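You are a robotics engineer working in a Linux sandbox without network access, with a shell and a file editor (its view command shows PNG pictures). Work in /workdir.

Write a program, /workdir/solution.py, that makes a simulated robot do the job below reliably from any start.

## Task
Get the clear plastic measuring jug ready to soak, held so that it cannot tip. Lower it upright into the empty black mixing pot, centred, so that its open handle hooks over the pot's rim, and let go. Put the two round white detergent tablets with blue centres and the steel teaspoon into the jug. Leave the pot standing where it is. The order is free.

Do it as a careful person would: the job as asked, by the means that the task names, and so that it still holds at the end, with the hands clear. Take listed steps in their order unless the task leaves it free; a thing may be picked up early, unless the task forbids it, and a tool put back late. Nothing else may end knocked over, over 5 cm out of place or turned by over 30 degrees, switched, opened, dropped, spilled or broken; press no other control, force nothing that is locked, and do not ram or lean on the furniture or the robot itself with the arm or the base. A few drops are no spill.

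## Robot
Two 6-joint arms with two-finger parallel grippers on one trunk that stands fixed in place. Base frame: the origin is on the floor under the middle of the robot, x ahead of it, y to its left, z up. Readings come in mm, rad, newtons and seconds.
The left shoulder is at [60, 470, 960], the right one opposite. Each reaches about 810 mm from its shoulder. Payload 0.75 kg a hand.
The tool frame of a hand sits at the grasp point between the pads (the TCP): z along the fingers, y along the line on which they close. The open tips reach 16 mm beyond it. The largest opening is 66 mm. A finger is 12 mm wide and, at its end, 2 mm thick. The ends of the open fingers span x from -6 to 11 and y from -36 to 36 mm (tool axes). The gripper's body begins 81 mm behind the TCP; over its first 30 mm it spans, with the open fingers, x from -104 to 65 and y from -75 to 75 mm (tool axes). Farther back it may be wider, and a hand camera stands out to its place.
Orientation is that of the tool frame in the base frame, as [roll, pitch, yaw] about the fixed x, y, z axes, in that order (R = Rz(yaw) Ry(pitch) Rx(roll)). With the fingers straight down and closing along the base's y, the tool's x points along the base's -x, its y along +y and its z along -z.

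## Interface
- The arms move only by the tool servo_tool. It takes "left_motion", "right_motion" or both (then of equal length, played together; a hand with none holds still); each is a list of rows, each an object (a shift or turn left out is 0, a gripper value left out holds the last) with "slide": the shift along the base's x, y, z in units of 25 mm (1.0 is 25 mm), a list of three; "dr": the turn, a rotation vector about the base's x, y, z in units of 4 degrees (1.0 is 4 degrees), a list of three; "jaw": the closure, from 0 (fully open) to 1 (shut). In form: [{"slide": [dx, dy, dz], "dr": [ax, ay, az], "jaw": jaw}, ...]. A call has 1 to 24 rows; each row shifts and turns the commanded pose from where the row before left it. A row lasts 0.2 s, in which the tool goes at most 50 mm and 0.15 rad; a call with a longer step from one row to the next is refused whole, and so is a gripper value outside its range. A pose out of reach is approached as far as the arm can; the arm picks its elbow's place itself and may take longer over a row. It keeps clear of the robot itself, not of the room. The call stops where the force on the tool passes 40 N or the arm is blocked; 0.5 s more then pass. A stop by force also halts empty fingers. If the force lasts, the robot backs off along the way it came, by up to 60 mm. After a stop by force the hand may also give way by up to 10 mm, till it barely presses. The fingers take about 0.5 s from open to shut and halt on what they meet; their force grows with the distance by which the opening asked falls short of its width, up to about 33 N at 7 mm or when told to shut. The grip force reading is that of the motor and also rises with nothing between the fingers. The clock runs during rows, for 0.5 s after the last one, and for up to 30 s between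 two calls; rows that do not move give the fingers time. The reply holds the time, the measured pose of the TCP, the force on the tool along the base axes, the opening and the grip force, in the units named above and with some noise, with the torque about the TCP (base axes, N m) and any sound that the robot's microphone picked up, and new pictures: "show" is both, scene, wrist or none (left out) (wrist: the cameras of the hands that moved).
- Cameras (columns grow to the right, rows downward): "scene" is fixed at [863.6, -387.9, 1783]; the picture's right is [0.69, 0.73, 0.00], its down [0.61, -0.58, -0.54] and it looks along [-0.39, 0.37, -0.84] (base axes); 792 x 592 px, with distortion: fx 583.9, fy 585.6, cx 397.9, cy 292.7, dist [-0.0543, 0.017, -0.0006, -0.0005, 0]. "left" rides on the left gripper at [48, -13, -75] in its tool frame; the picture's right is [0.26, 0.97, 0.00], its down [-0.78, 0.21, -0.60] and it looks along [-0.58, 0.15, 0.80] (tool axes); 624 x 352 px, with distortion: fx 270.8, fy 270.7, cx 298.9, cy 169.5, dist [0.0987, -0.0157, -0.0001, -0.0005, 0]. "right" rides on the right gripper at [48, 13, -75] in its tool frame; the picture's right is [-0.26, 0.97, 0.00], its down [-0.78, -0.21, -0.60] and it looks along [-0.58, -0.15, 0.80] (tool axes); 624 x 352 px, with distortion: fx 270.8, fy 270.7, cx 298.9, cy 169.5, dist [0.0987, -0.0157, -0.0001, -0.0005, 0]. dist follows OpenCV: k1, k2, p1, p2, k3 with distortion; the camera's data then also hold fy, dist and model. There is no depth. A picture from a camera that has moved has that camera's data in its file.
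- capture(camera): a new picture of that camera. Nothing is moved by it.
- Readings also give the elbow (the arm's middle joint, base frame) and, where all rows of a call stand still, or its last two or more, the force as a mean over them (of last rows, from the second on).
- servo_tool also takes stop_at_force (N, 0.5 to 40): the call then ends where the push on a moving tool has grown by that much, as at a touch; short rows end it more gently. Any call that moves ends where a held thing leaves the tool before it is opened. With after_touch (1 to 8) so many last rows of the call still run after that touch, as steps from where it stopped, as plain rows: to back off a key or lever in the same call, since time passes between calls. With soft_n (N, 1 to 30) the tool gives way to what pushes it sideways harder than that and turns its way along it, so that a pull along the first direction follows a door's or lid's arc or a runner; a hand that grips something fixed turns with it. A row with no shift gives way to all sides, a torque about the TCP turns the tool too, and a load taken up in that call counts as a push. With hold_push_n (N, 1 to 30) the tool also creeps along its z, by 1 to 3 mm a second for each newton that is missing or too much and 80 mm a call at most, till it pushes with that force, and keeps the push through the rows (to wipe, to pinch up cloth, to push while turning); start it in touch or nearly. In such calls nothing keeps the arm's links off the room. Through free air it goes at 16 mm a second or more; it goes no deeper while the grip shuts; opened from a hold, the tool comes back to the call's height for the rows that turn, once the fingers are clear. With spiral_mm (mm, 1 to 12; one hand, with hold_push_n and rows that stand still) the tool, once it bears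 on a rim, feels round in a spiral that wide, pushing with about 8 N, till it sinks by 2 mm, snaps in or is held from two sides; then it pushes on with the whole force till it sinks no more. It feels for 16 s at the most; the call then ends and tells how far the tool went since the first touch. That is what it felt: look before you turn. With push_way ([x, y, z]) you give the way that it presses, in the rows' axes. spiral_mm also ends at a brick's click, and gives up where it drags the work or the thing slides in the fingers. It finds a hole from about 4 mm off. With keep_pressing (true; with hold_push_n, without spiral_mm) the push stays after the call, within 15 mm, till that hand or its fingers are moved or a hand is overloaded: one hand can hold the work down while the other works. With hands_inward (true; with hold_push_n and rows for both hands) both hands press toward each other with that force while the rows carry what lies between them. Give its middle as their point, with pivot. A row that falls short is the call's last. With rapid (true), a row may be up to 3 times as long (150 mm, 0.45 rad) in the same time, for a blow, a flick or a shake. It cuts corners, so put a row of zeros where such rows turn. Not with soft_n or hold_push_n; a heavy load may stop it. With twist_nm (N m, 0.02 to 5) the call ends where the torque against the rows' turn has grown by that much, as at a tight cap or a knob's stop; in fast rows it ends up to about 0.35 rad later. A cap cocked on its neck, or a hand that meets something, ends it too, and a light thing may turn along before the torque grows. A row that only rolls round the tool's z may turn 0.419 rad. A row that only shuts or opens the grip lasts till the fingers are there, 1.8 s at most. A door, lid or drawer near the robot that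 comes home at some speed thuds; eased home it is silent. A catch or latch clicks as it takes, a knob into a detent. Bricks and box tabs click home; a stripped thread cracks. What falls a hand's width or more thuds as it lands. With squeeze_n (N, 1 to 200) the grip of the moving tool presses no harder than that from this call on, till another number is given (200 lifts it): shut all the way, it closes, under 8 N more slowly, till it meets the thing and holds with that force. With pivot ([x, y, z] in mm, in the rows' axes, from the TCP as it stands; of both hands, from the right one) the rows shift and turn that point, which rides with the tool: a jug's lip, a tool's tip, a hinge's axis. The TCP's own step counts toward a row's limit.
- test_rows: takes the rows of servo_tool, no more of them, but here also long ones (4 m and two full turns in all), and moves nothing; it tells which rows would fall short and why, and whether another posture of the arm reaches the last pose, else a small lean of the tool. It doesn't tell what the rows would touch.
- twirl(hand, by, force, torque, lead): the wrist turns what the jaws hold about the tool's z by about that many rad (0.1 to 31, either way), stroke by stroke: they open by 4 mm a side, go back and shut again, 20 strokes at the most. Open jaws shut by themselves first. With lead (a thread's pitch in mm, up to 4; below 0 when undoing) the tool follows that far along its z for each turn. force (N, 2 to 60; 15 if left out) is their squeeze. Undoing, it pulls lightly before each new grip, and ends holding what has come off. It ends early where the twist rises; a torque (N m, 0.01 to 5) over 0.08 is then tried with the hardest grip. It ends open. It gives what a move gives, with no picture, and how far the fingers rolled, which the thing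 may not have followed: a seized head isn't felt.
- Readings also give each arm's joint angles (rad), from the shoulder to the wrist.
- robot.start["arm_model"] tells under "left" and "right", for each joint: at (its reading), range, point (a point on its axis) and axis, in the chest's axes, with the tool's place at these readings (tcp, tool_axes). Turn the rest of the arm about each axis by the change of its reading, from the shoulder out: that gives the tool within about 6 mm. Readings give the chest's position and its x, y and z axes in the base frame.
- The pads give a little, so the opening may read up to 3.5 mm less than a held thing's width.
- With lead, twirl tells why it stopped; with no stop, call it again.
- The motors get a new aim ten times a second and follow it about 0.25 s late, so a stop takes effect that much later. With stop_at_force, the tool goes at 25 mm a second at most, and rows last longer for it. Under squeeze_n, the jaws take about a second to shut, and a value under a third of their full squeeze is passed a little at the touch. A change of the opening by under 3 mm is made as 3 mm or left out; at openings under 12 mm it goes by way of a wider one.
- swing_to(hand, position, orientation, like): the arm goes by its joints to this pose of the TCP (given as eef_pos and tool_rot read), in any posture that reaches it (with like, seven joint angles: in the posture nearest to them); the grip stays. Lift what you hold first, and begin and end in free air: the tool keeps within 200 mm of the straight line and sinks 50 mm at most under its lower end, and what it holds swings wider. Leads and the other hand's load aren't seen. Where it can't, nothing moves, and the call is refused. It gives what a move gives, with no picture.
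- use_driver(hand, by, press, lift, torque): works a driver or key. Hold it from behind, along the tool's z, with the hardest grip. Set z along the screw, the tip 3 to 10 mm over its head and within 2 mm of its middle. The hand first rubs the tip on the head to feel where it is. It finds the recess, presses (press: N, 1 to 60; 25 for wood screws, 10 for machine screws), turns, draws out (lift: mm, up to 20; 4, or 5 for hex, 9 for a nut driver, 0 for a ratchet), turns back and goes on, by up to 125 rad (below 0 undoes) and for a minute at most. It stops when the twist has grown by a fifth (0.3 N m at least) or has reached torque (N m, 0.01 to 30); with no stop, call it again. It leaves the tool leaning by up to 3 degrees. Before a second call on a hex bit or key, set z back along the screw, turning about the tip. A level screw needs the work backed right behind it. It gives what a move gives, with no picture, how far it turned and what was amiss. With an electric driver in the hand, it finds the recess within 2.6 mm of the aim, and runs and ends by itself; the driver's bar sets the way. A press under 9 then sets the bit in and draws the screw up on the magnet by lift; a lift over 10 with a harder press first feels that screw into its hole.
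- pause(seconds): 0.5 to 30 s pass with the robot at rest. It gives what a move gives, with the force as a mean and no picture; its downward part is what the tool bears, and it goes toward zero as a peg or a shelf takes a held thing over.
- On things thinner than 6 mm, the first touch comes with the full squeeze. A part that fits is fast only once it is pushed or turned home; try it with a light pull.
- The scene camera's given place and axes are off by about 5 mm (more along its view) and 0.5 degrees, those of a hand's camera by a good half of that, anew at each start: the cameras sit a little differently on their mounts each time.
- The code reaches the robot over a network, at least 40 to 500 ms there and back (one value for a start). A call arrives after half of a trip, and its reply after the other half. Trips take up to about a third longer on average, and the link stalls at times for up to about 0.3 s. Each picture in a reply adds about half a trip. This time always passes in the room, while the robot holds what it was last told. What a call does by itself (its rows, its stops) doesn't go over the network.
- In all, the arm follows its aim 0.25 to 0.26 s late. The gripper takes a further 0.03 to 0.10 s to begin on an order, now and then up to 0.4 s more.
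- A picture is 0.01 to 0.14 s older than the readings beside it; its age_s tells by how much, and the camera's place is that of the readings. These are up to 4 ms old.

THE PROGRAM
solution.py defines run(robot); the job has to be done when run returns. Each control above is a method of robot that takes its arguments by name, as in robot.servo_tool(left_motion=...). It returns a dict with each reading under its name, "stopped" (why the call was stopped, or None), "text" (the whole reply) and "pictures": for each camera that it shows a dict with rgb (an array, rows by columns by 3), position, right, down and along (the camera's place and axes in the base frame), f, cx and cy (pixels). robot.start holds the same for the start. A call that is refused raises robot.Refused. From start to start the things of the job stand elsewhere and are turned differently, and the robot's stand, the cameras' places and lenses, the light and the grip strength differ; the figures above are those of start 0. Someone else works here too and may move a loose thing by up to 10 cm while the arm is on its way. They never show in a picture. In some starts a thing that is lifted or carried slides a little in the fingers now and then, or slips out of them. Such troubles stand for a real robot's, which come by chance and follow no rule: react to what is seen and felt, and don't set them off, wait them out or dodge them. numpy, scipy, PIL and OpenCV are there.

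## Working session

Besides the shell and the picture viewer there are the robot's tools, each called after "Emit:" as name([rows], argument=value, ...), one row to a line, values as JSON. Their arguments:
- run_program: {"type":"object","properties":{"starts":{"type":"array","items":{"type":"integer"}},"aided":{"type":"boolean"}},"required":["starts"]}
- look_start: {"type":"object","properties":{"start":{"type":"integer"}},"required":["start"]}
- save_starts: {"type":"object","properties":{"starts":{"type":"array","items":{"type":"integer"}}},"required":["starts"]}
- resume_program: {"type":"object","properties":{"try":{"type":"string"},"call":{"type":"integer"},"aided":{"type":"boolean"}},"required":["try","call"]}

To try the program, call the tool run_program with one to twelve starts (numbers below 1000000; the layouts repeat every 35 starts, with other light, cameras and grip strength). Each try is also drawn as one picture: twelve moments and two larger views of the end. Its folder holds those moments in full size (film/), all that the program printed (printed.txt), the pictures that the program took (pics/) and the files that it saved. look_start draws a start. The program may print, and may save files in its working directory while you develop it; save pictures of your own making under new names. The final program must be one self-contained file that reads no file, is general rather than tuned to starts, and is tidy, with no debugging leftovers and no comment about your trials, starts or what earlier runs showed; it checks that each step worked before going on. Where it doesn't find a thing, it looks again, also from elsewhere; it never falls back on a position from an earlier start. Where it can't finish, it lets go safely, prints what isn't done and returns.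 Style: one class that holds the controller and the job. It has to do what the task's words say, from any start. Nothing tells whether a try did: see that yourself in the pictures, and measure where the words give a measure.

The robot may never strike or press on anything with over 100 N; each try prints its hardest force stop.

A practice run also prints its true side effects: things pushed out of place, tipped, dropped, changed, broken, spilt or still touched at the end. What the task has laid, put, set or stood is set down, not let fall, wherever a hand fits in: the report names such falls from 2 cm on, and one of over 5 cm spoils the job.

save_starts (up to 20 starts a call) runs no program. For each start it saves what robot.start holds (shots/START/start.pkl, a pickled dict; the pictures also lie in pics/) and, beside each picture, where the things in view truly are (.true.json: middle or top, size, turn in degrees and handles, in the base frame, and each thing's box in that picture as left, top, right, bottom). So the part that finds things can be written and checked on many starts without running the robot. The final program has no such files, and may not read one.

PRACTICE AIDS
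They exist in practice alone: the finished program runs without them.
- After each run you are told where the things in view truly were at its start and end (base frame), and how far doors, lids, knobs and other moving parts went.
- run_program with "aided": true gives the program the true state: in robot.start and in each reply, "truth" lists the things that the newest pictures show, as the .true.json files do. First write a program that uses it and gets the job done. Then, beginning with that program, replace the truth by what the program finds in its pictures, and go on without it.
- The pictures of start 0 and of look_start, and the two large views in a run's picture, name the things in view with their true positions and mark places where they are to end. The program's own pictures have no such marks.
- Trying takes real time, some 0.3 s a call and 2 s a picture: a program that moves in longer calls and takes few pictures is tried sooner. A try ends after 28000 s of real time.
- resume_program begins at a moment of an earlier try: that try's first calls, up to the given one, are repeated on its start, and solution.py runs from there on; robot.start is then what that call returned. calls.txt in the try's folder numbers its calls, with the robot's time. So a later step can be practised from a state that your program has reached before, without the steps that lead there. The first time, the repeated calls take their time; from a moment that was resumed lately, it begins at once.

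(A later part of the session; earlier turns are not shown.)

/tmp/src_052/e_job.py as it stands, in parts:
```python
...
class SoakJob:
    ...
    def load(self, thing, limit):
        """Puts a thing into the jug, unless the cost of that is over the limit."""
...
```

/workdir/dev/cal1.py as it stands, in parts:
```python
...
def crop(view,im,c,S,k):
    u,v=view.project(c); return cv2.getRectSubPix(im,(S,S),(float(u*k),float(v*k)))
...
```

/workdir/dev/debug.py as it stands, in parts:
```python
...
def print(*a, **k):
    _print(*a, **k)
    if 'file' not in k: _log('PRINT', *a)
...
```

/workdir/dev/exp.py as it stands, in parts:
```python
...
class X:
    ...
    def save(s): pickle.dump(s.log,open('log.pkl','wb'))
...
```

View /tmp/check053c.png

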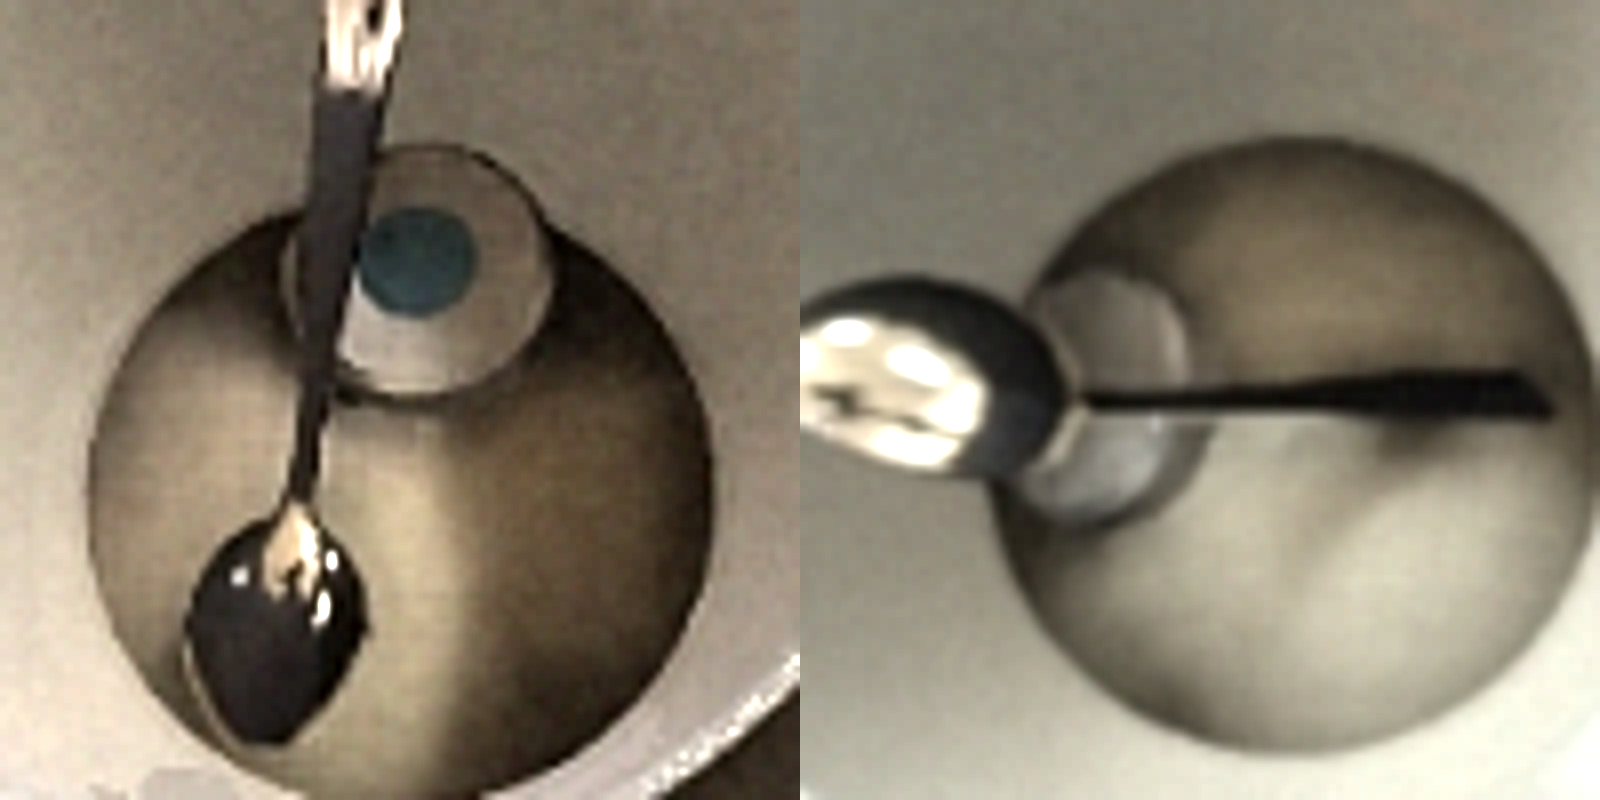

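View /workdir/runs/053_start358/film.png

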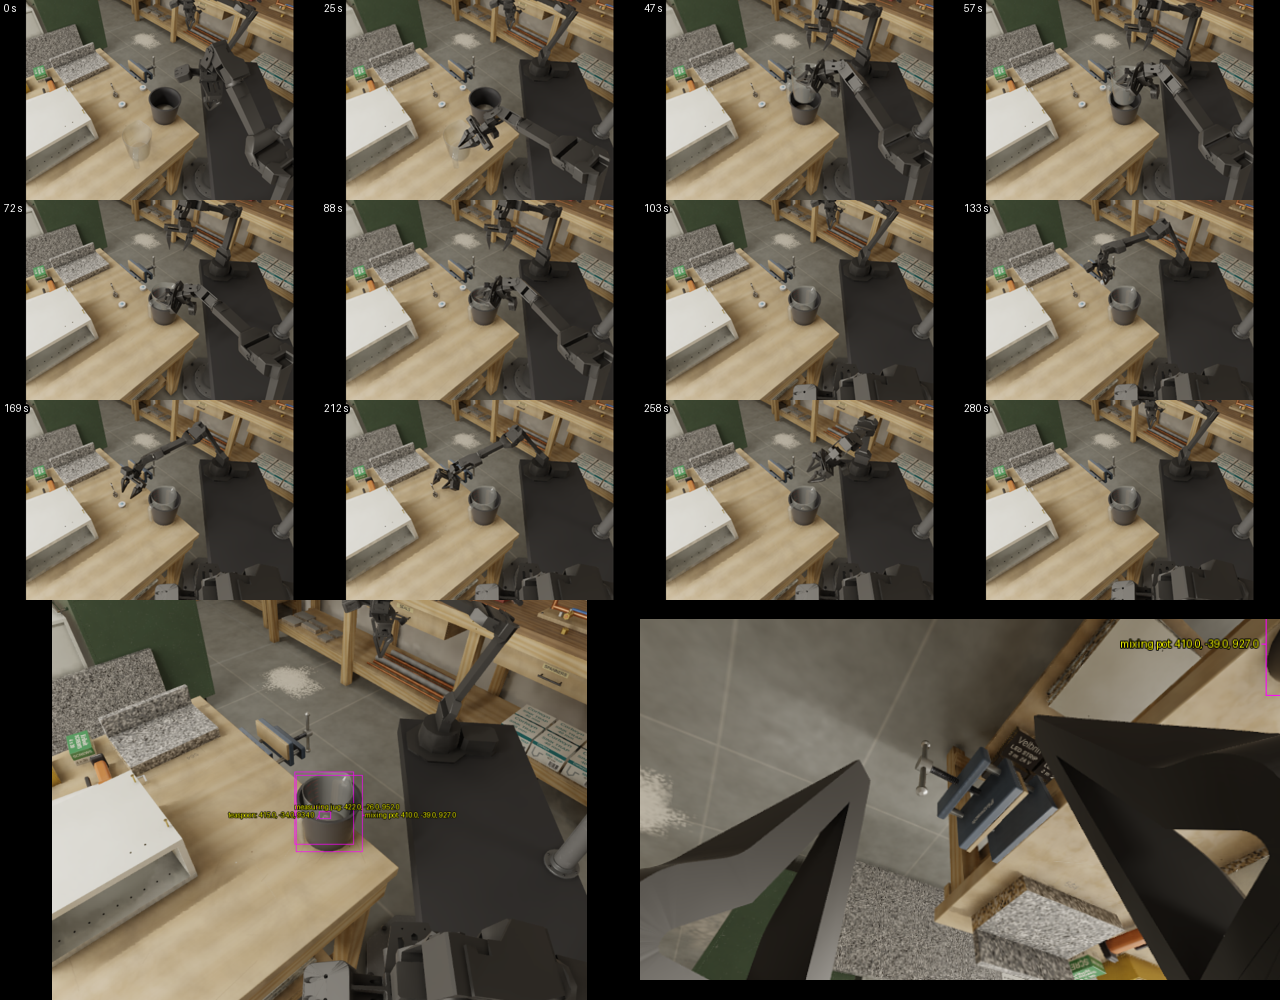

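```bash
cd /workdir; cp solution.py /tmp/final_solution.py; md5sum solution.py runs/053_start356/solution.py; cat > solution.py <<'E'
import numpy as np


def run(robot):
    def tell(reply):
        for thing in reply.get("truth", []):
            if "tablet" in str(thing):
                print(thing)
        print("--")
    tell(robot.capture(camera="right"))
    for shift in ([1.6, 0, 0], [-1.6, 1.6, 0], [-1.6, -1.6, 0], [1.6, -1.6, 0]):
        rows = [{"slide": list(np.array(shift) / 2)}] * 2 + [{}] * 3
        tell(robot.servo_tool(right_motion=rows, show="wrist"))
E
```

```text
973f343c5d6eb2df3da95eb3d5ec5f37  solution.py
973f343c5d6eb2df3da95eb3d5ec5f37  runs/053_start356/solution.py
```

Emit:
resume_program(try="053_start356", call=174, aided=true)

```text
start 356: the program ran to its end; ended at 313 s after 5 calls; force stops 0; side effects: none; picture: runs/054_start356/film.png
truly, at the start (base frame, mm): measuring jug middle [526.0, 196.0, 932.0], turned 85.0 degrees; mixing pot middle [369.0, 61.0, 927.0], turned -125.0 degrees; detergent tablet middle [643.0, -92.0, 868.0], turned 45.0 degrees; detergent tablet middle [546.0, -137.0, 868.0], turned -58.0 degrees; teaspoon middle [674.0, -267.0, 867.0], turned -43.0 degrees
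truly, at the end (base frame, mm): measuring jug middle [382.0, 77.0, 952.0], turned 58.0 degrees; mixing pot middle [373.0, 62.0, 927.0], turned -123.0 degrees; detergent tablet middle [389.0, 88.0, 907.0], turned 75.0 degrees; teaspoon middle [369.0, 74.0, 934.0], turned -127.0 degrees; front right carcass screw middle [756.0, 91.0, 1023.0], slid to 0.0 (shut -1.0, open 23.0)
truly, parts that move: front right carcass screw slides from -1 (shut) to 23 (open) mm: 0 at the start, 0 to 0 on the way, 0 at the end; back right carcass screw slides from -1 (shut) to 23 (open) mm: 0 at the start, 0 to 0 on the way, 0 at the end; vice jaw slides from -2 (shut) to 55 (open) mm: -2 at the start, -2 to -2 on the way, -2 at the end; vice handle turns from 0 (shut) to 4900 (open) degrees: 0 at the start, 0 to 0 on the way, 0 at the end; sealant gun rod slides from -1 (shut) to 70 (open) mm: -0 at the start, -0 to -0 on the way, -0 at the end
{'name': 'detergent tablet', 'centre': [389.0, 88.0, 907.0], 'size': [39.0, 39.0, 16.0], 'yaw': 75.0, 'tilt': 9, 'foot_top_z': [896.0, 918.0]}
{'name': 'detergent tablet', 'centre': [387.0, 69.0, 891.0], 'size': [39.0, 39.0, 16.0], 'yaw': -7.0, 'tilt': 1, 'foot_top_z': [883.0, 900.0]}
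--
{'name': 'detergent tablet', 'centre': [389.0, 88.0, 907.0], 'size': [39.0, 39.0, 16.0], 'yaw': 75.0, 'tilt': 9, 'foot_top_z': [896.0, 918.0]}
{'name': 'detergent tablet', 'centre': [387.0, 69.0, 891.0], 'size': [39.0, 39.0, 16.0], 'yaw': -7.0, 'tilt': 1, 'foot_top_z': [883.0, 900.0]}
--
{'name': 'detergent tablet', 'centre': [389.0, 88.0, 907.0], 'size': [39.0, 39.0, 16.0], 'yaw': 75.0, 'tilt': 9, 'foot_top_z': [896.0, 918.0]}
{'name': 'detergent tablet', 'centre': [387.0, 69.0, 891.0], 'size': [39.0, 39.0, 16.0], 'yaw': -7.0, 'tilt': 1, 'foot_top_z': [883.0, 900.0]}
--
{'name': 'detergent tablet', 'centre': [389.0, 88.0, 907.0], 'size': [39.0, 39.0, 16.0], 'yaw': 75.0, 'tilt': 9, 'foot_top_z': [896.0, 918.0]}
{'name': 'detergent tablet', 'centre': [387.0, 69.0, 891.0], 'size': [39.0, 39.0, 16.0], 'yaw': -7.0, 'tilt': 1, 'foot_top_z': [883.0, 900.0]}
--
{'name': 'detergent tablet', 'centre': [389.0, 88.0, 907.0], 'size': [39.0, 39.0, 16.0], 'yaw': 75.0, 'tilt': 9, 'foot_top_z': [896.0, 918.0]}
{'name': 'detergent tablet', 'centre': [387.0, 69.0, 891.0], 'size': [39.0, 39.0, 16.0], 'yaw': -7.0, 'tilt': 1, 'foot_top_z': [883.0, 900.0]}
--
```

Emit:
resume_program(try="053_start358", call=153, aided=true)

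```text
start 358: the program ran to its end; ended at 265 s after 5 calls; force stops 0; side effects: none; picture: runs/055_start358/film.png
truly, at the start (base frame, mm): measuring jug middle [508.0, 189.0, 932.0], turned 94.0 degrees; mixing pot middle [408.0, -42.0, 927.0], turned -127.0 degrees; detergent tablet middle [643.0, -92.0, 868.0], turned 45.0 degrees; detergent tablet middle [547.0, -233.0, 868.0], turned 0.0 degrees; teaspoon middle [719.0, -204.0, 867.0], turned 117.0 degrees
truly, at the end (base frame, mm): measuring jug middle [422.0, -26.0, 952.0], turned 50.0 degrees; mixing pot middle [410.0, -39.0, 927.0], turned -128.0 degrees; detergent tablet middle [420.0, -12.0, 899.0], turned -109.0 degrees; teaspoon middle [415.0, -34.0, 934.0], turned 86.0 degrees; front right carcass screw middle [756.0, 91.0, 1023.0], slid to 0.0 (shut -1.0, open 23.0)
truly, parts that move: front right carcass screw slides from -1 (shut) to 23 (open) mm: 0 at the start, 0 to 0 on the way, 0 at the end; vice jaw slides from -2 (shut) to 55 (open) mm: -2 at the start, -2 to -2 on the way, -2 at the end; vice handle turns from 0 (shut) to 4900 (open) degrees: 0 at the start, 0 to 0 on the way, 0 at the end; back right carcass screw slides from -1 (shut) to 23 (open) mm: 0 at the start, 0 to 0 on the way, 0 at the end; sealant gun rod slides from -1 (shut) to 70 (open) mm: -0 at the start, -0 to -0 on the way, -0 at the end; sealant gun trigger slides from 0 (shut) to 20 (open) mm: -0 at the start, -0 to -0 on the way, -0 at the end
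{'name': 'detergent tablet', 'centre': [420.0, -12.0, 899.0], 'size': [39.0, 39.0, 16.0], 'yaw': -109.0, 'tilt': 148, 'foot_top_z': [882.0, 916.0]}
{'name': 'detergent tablet', 'centre': [409.0, -44.0, 892.0], 'size': [39.0, 39.0, 16.0], 'yaw': -88.0, 'tilt': 178, 'foot_top_z': [884.0, 901.0]}
--
{'name': 'detergent tablet', 'centre': [420.0, -12.0, 899.0], 'size': [39.0, 39.0, 16.0], 'yaw': -109.0, 'tilt': 148, 'foot_top_z': [882.0, 916.0]}
{'name': 'detergent tablet', 'centre': [409.0, -44.0, 892.0], 'size': [39.0, 39.0, 16.0], 'yaw': -88.0, 'tilt': 178, 'foot_top_z': [884.0, 901.0]}
--
{'name': 'detergent tablet', 'centre': [420.0, -12.0, 899.0], 'size': [39.0, 39.0, 16.0], 'yaw': -109.0, 'tilt': 148, 'foot_top_z': [882.0, 916.0]}
{'name': 'detergent tablet', 'centre': [409.0, -44.0, 892.0], 'size': [39.0, 39.0, 16.0], 'yaw': -88.0, 'tilt': 178, 'foot_top_z': [884.0, 901.0]}
--
{'name': 'detergent tablet', 'centre': [420.0, -12.0, 899.0], 'size': [39.0, 39.0, 16.0], 'yaw': -109.0, 'tilt': 148, 'foot_top_z': [882.0, 916.0]}
{'name': 'detergent tablet', 'centre': [409.0, -44.0, 892.0], 'size': [39.0, 39.0, 16.0], 'yaw': -88.0, 'tilt': 178, 'foot_top_z': [884.0, 901.0]}
--
{'name': 'detergent tablet', 'centre': [420.0, -12.0, 899.0], 'size': [39.0, 39.0, 16.0], 'yaw': -109.0, 'tilt': 148, 'foot_top_z': [882.0, 916.0]}
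{'name': 'detergent tablet', 'centre': [409.0, -44.0, 892.0], 'size': [39.0, 39.0, 16.0], 'yaw': -88.0, 'tilt': 178, 'foot_top_z': [884.0, 901.0]}
--
```

```bash
cd /workdir; cp /tmp/final_solution.py solution.py; md5sum solution.py runs/053_start349/solution.py runs/053_start360/solution.py; wc -l solution.py; python3 -m py_compile solution.py && echo compiles; grep -nE "truth|open\(|pickle|imwrite|\.save\(" solution.py; grep -c '^class ' solution.py
cat > /tmp/mont.py <<'E'
import glob
from PIL import Image, ImageDraw, ImageEnhance
W=Image.new('RGB',(400*5,360*2))
for i,d in enumerate(['054_start356','055_start358']):
    fs=sorted(glob.glob(f'runs/{d}/pics/*right.png'))[-5:]
    print(fs)
    for j,f in enumerate(fs):
        im=Image.open(f).convert('RGB').crop((215,75,415,255)).resize((400,360),Image.LANCZOS)
        im=ImageEnhance.Brightness(im).enhance(2.0)
        ImageDraw.Draw(im).text((5,5),f[-32:],fill=(255,0,0))
        W.paste(im,(400*j,360*i))
W.save('/tmp/check055.png')
E
python3 /tmp/mont.py
```

```text
973f343c5d6eb2df3da95eb3d5ec5f37  solution.py
973f343c5d6eb2df3da95eb3d5ec5f37  runs/053_start349/solution.py
973f343c5d6eb2df3da95eb3d5ec5f37  runs/053_start360/solution.py
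1725 solution.py
compiles
1
['runs/054_start356/pics/210_right.png', 'runs/054_start356/pics/211_right.png', 'runs/054_start356/pics/212_right.png', 'runs/054_start356/pics/213_right.png', 'runs/054_start356/pics/214_right.png']
['runs/055_start358/pics/187_right.png', 'runs/055_start358/pics/188_right.png', 'runs/055_start358/pics/189_right.png', 'runs/055_start358/pics/190_right.png', 'runs/055_start358/pics/191_right.png']
```

View /tmp/check055.png

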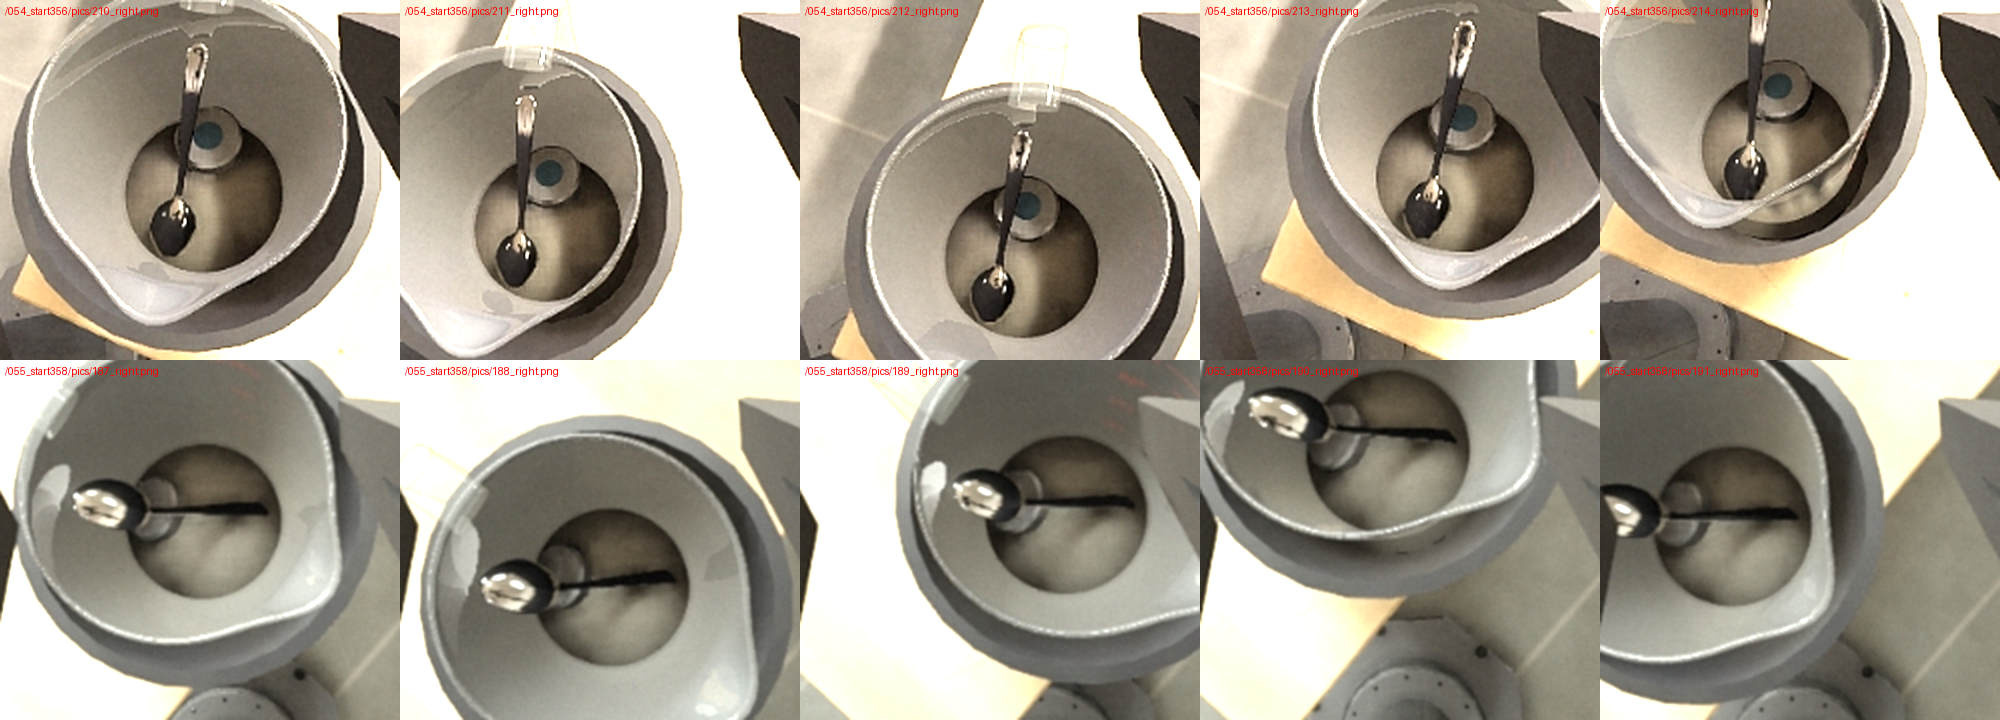

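```bash
cd /workdir; cat > /tmp/mont.py <<'E'
import glob, json
from PIL import Image, ImageDraw, ImageEnhance
W=Image.new('RGB',(450*4,450*3))
for k,s in enumerate(range(349,361)):
    fs=sorted(f for f in glob.glob(f'runs/053_start{s}/pics/*.png') if 'scene' not in f)
    pick=None
    for f in fs[::-1]:
        c=json.load(open(f[:-4]+'.json'))
        if c['along'][2]<-0.93 and c['position'][2]>1150: pick=f; break
    im=Image.open(pick or fs[-1]).convert('RGB').crop((225,80,395,250)).resize((450,450),Image.BICUBIC)
    im=ImageEnhance.Brightness(im).enhance(2.0)
    ImageDraw.Draw(im).text((5,5),(pick or fs[-1])[-27:],fill=(255,0,0))
    W.paste(im,(450*(k%4),450*(k//4)))
W.save('/tmp/check053d.png')
E
python3 /tmp/mont.py; ls runs/054_start356/pics | tail -12; grep -n "def " solution.py | sed -n '1,200p' | tail -45
```

```text
209_right.json
209_right.png
210_right.json
210_right.png
211_right.json
211_right.png
212_right.json
212_right.png
213_right.json
213_right.png
214_right.json
214_right.png
1114:    def survey(self, needed):
1140:    def failures(self, thing, arms):
1145:    def grasp_costs(self, arm, thing, kind, drag=None):
1172:    def size_up(self, arm, thing, grasp):
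1181:    def follow_up(self, view, thing, off, askew):
1189:    def realign(self, thing, T):
1198:    def close_in(self, arm, thing, kind, grasp, far, near):
1213:    def holds(self, arm):
1217:    def check_grip(self, arm):
1221:    def grip(self, arm, thing, grasp):
1226:    def let_go(self, arm):
1230:    def put_back(self, arm):
1247:    def make_safe(self):
1260:    def attempt(self, step, *arguments):
1270:    def arch(self, arm, grip, start, end, level):
1279:    def carry(self, arm, *legs):
1285:    def jug_route(self, plan, grip, higher=0):
1296:    def can_carry(self, plan):
1305:    def easiest_carry(self, arm, offset):
1332:    def plan_carry(self):
1347:    def choose_carry(self):
1358:    def post_watcher(self, watcher, pot, carrier_poses):
1377:    def jug_from_pot(self, cameras, expected, off):
1397:    def sight_jug(self, arm, cameras, off):
1406:    def easiest_turn(self, arm, in_pot):
1413:    def lower_jug(self, arm, cameras, stages):
1427:    def seat_jug(self):
1463:    def plan_righting(self, arms):
1485:    def right_jug(self):
1503:    def seated(self):
1510:    def plan_release(self, arm, name, grip, start):
1534:    def plan_loading(self, arms, thing):
1552:    def plan_drag(self, arms, thing, drag):
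1560:    def draw_in(self, thing):
1580:    def pick_up(self, arm, thing, grasp):
1602:    def refind_stack(self, view, off, askew):
1608:    def look_into_jug(self, arm):
1618:    def look_at_load(self, arm):
1629:    def put_in_jug(self, arm):
1657:    def load(self, thing, limit):
1670:    def load_jug(self):
1672:        def order(thing):
1682:    def next_steps(self):
1704:    def run(self):
1724:def run(robot):
```

View /tmp/check053d.png

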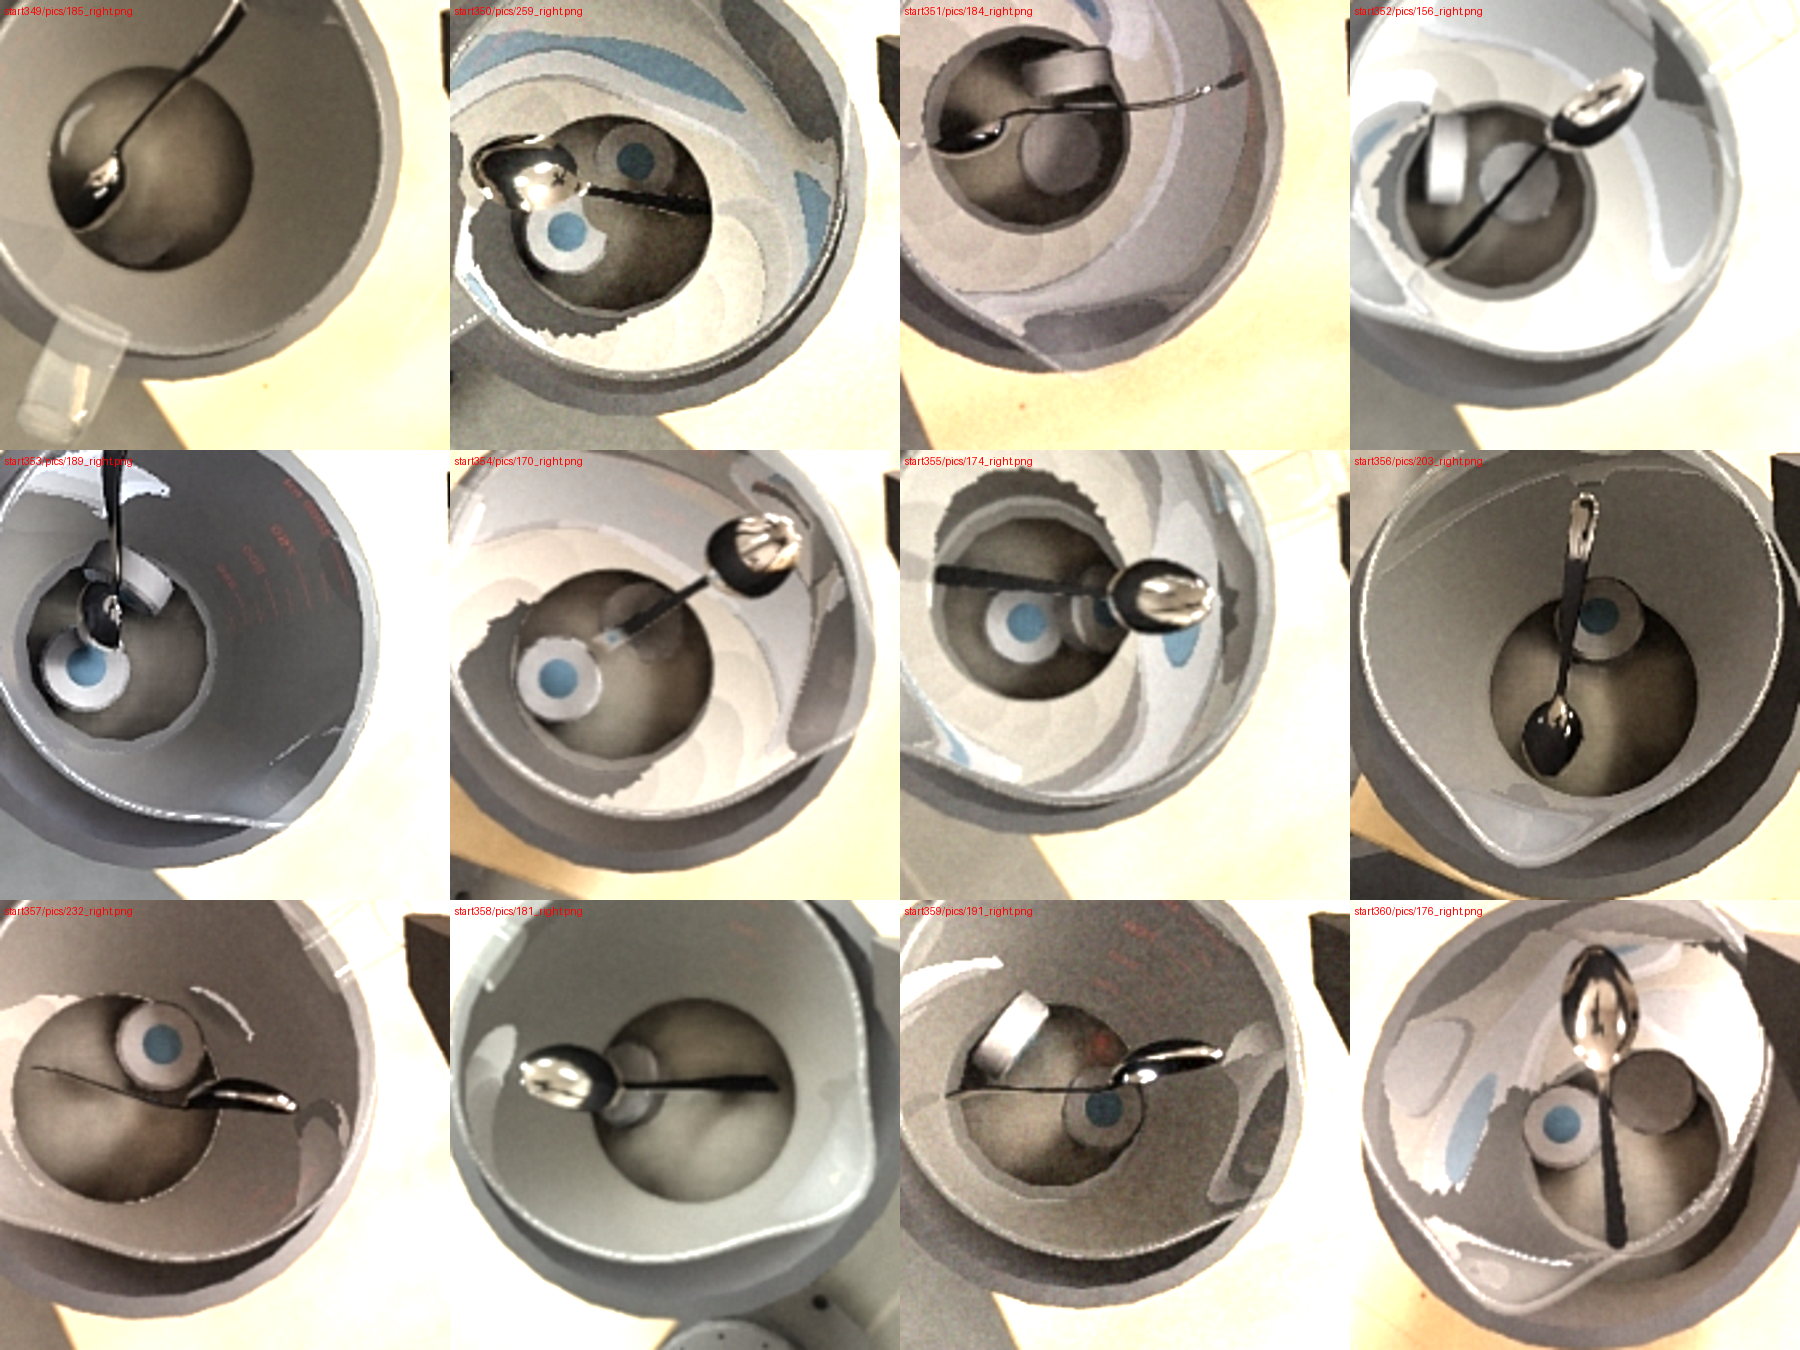

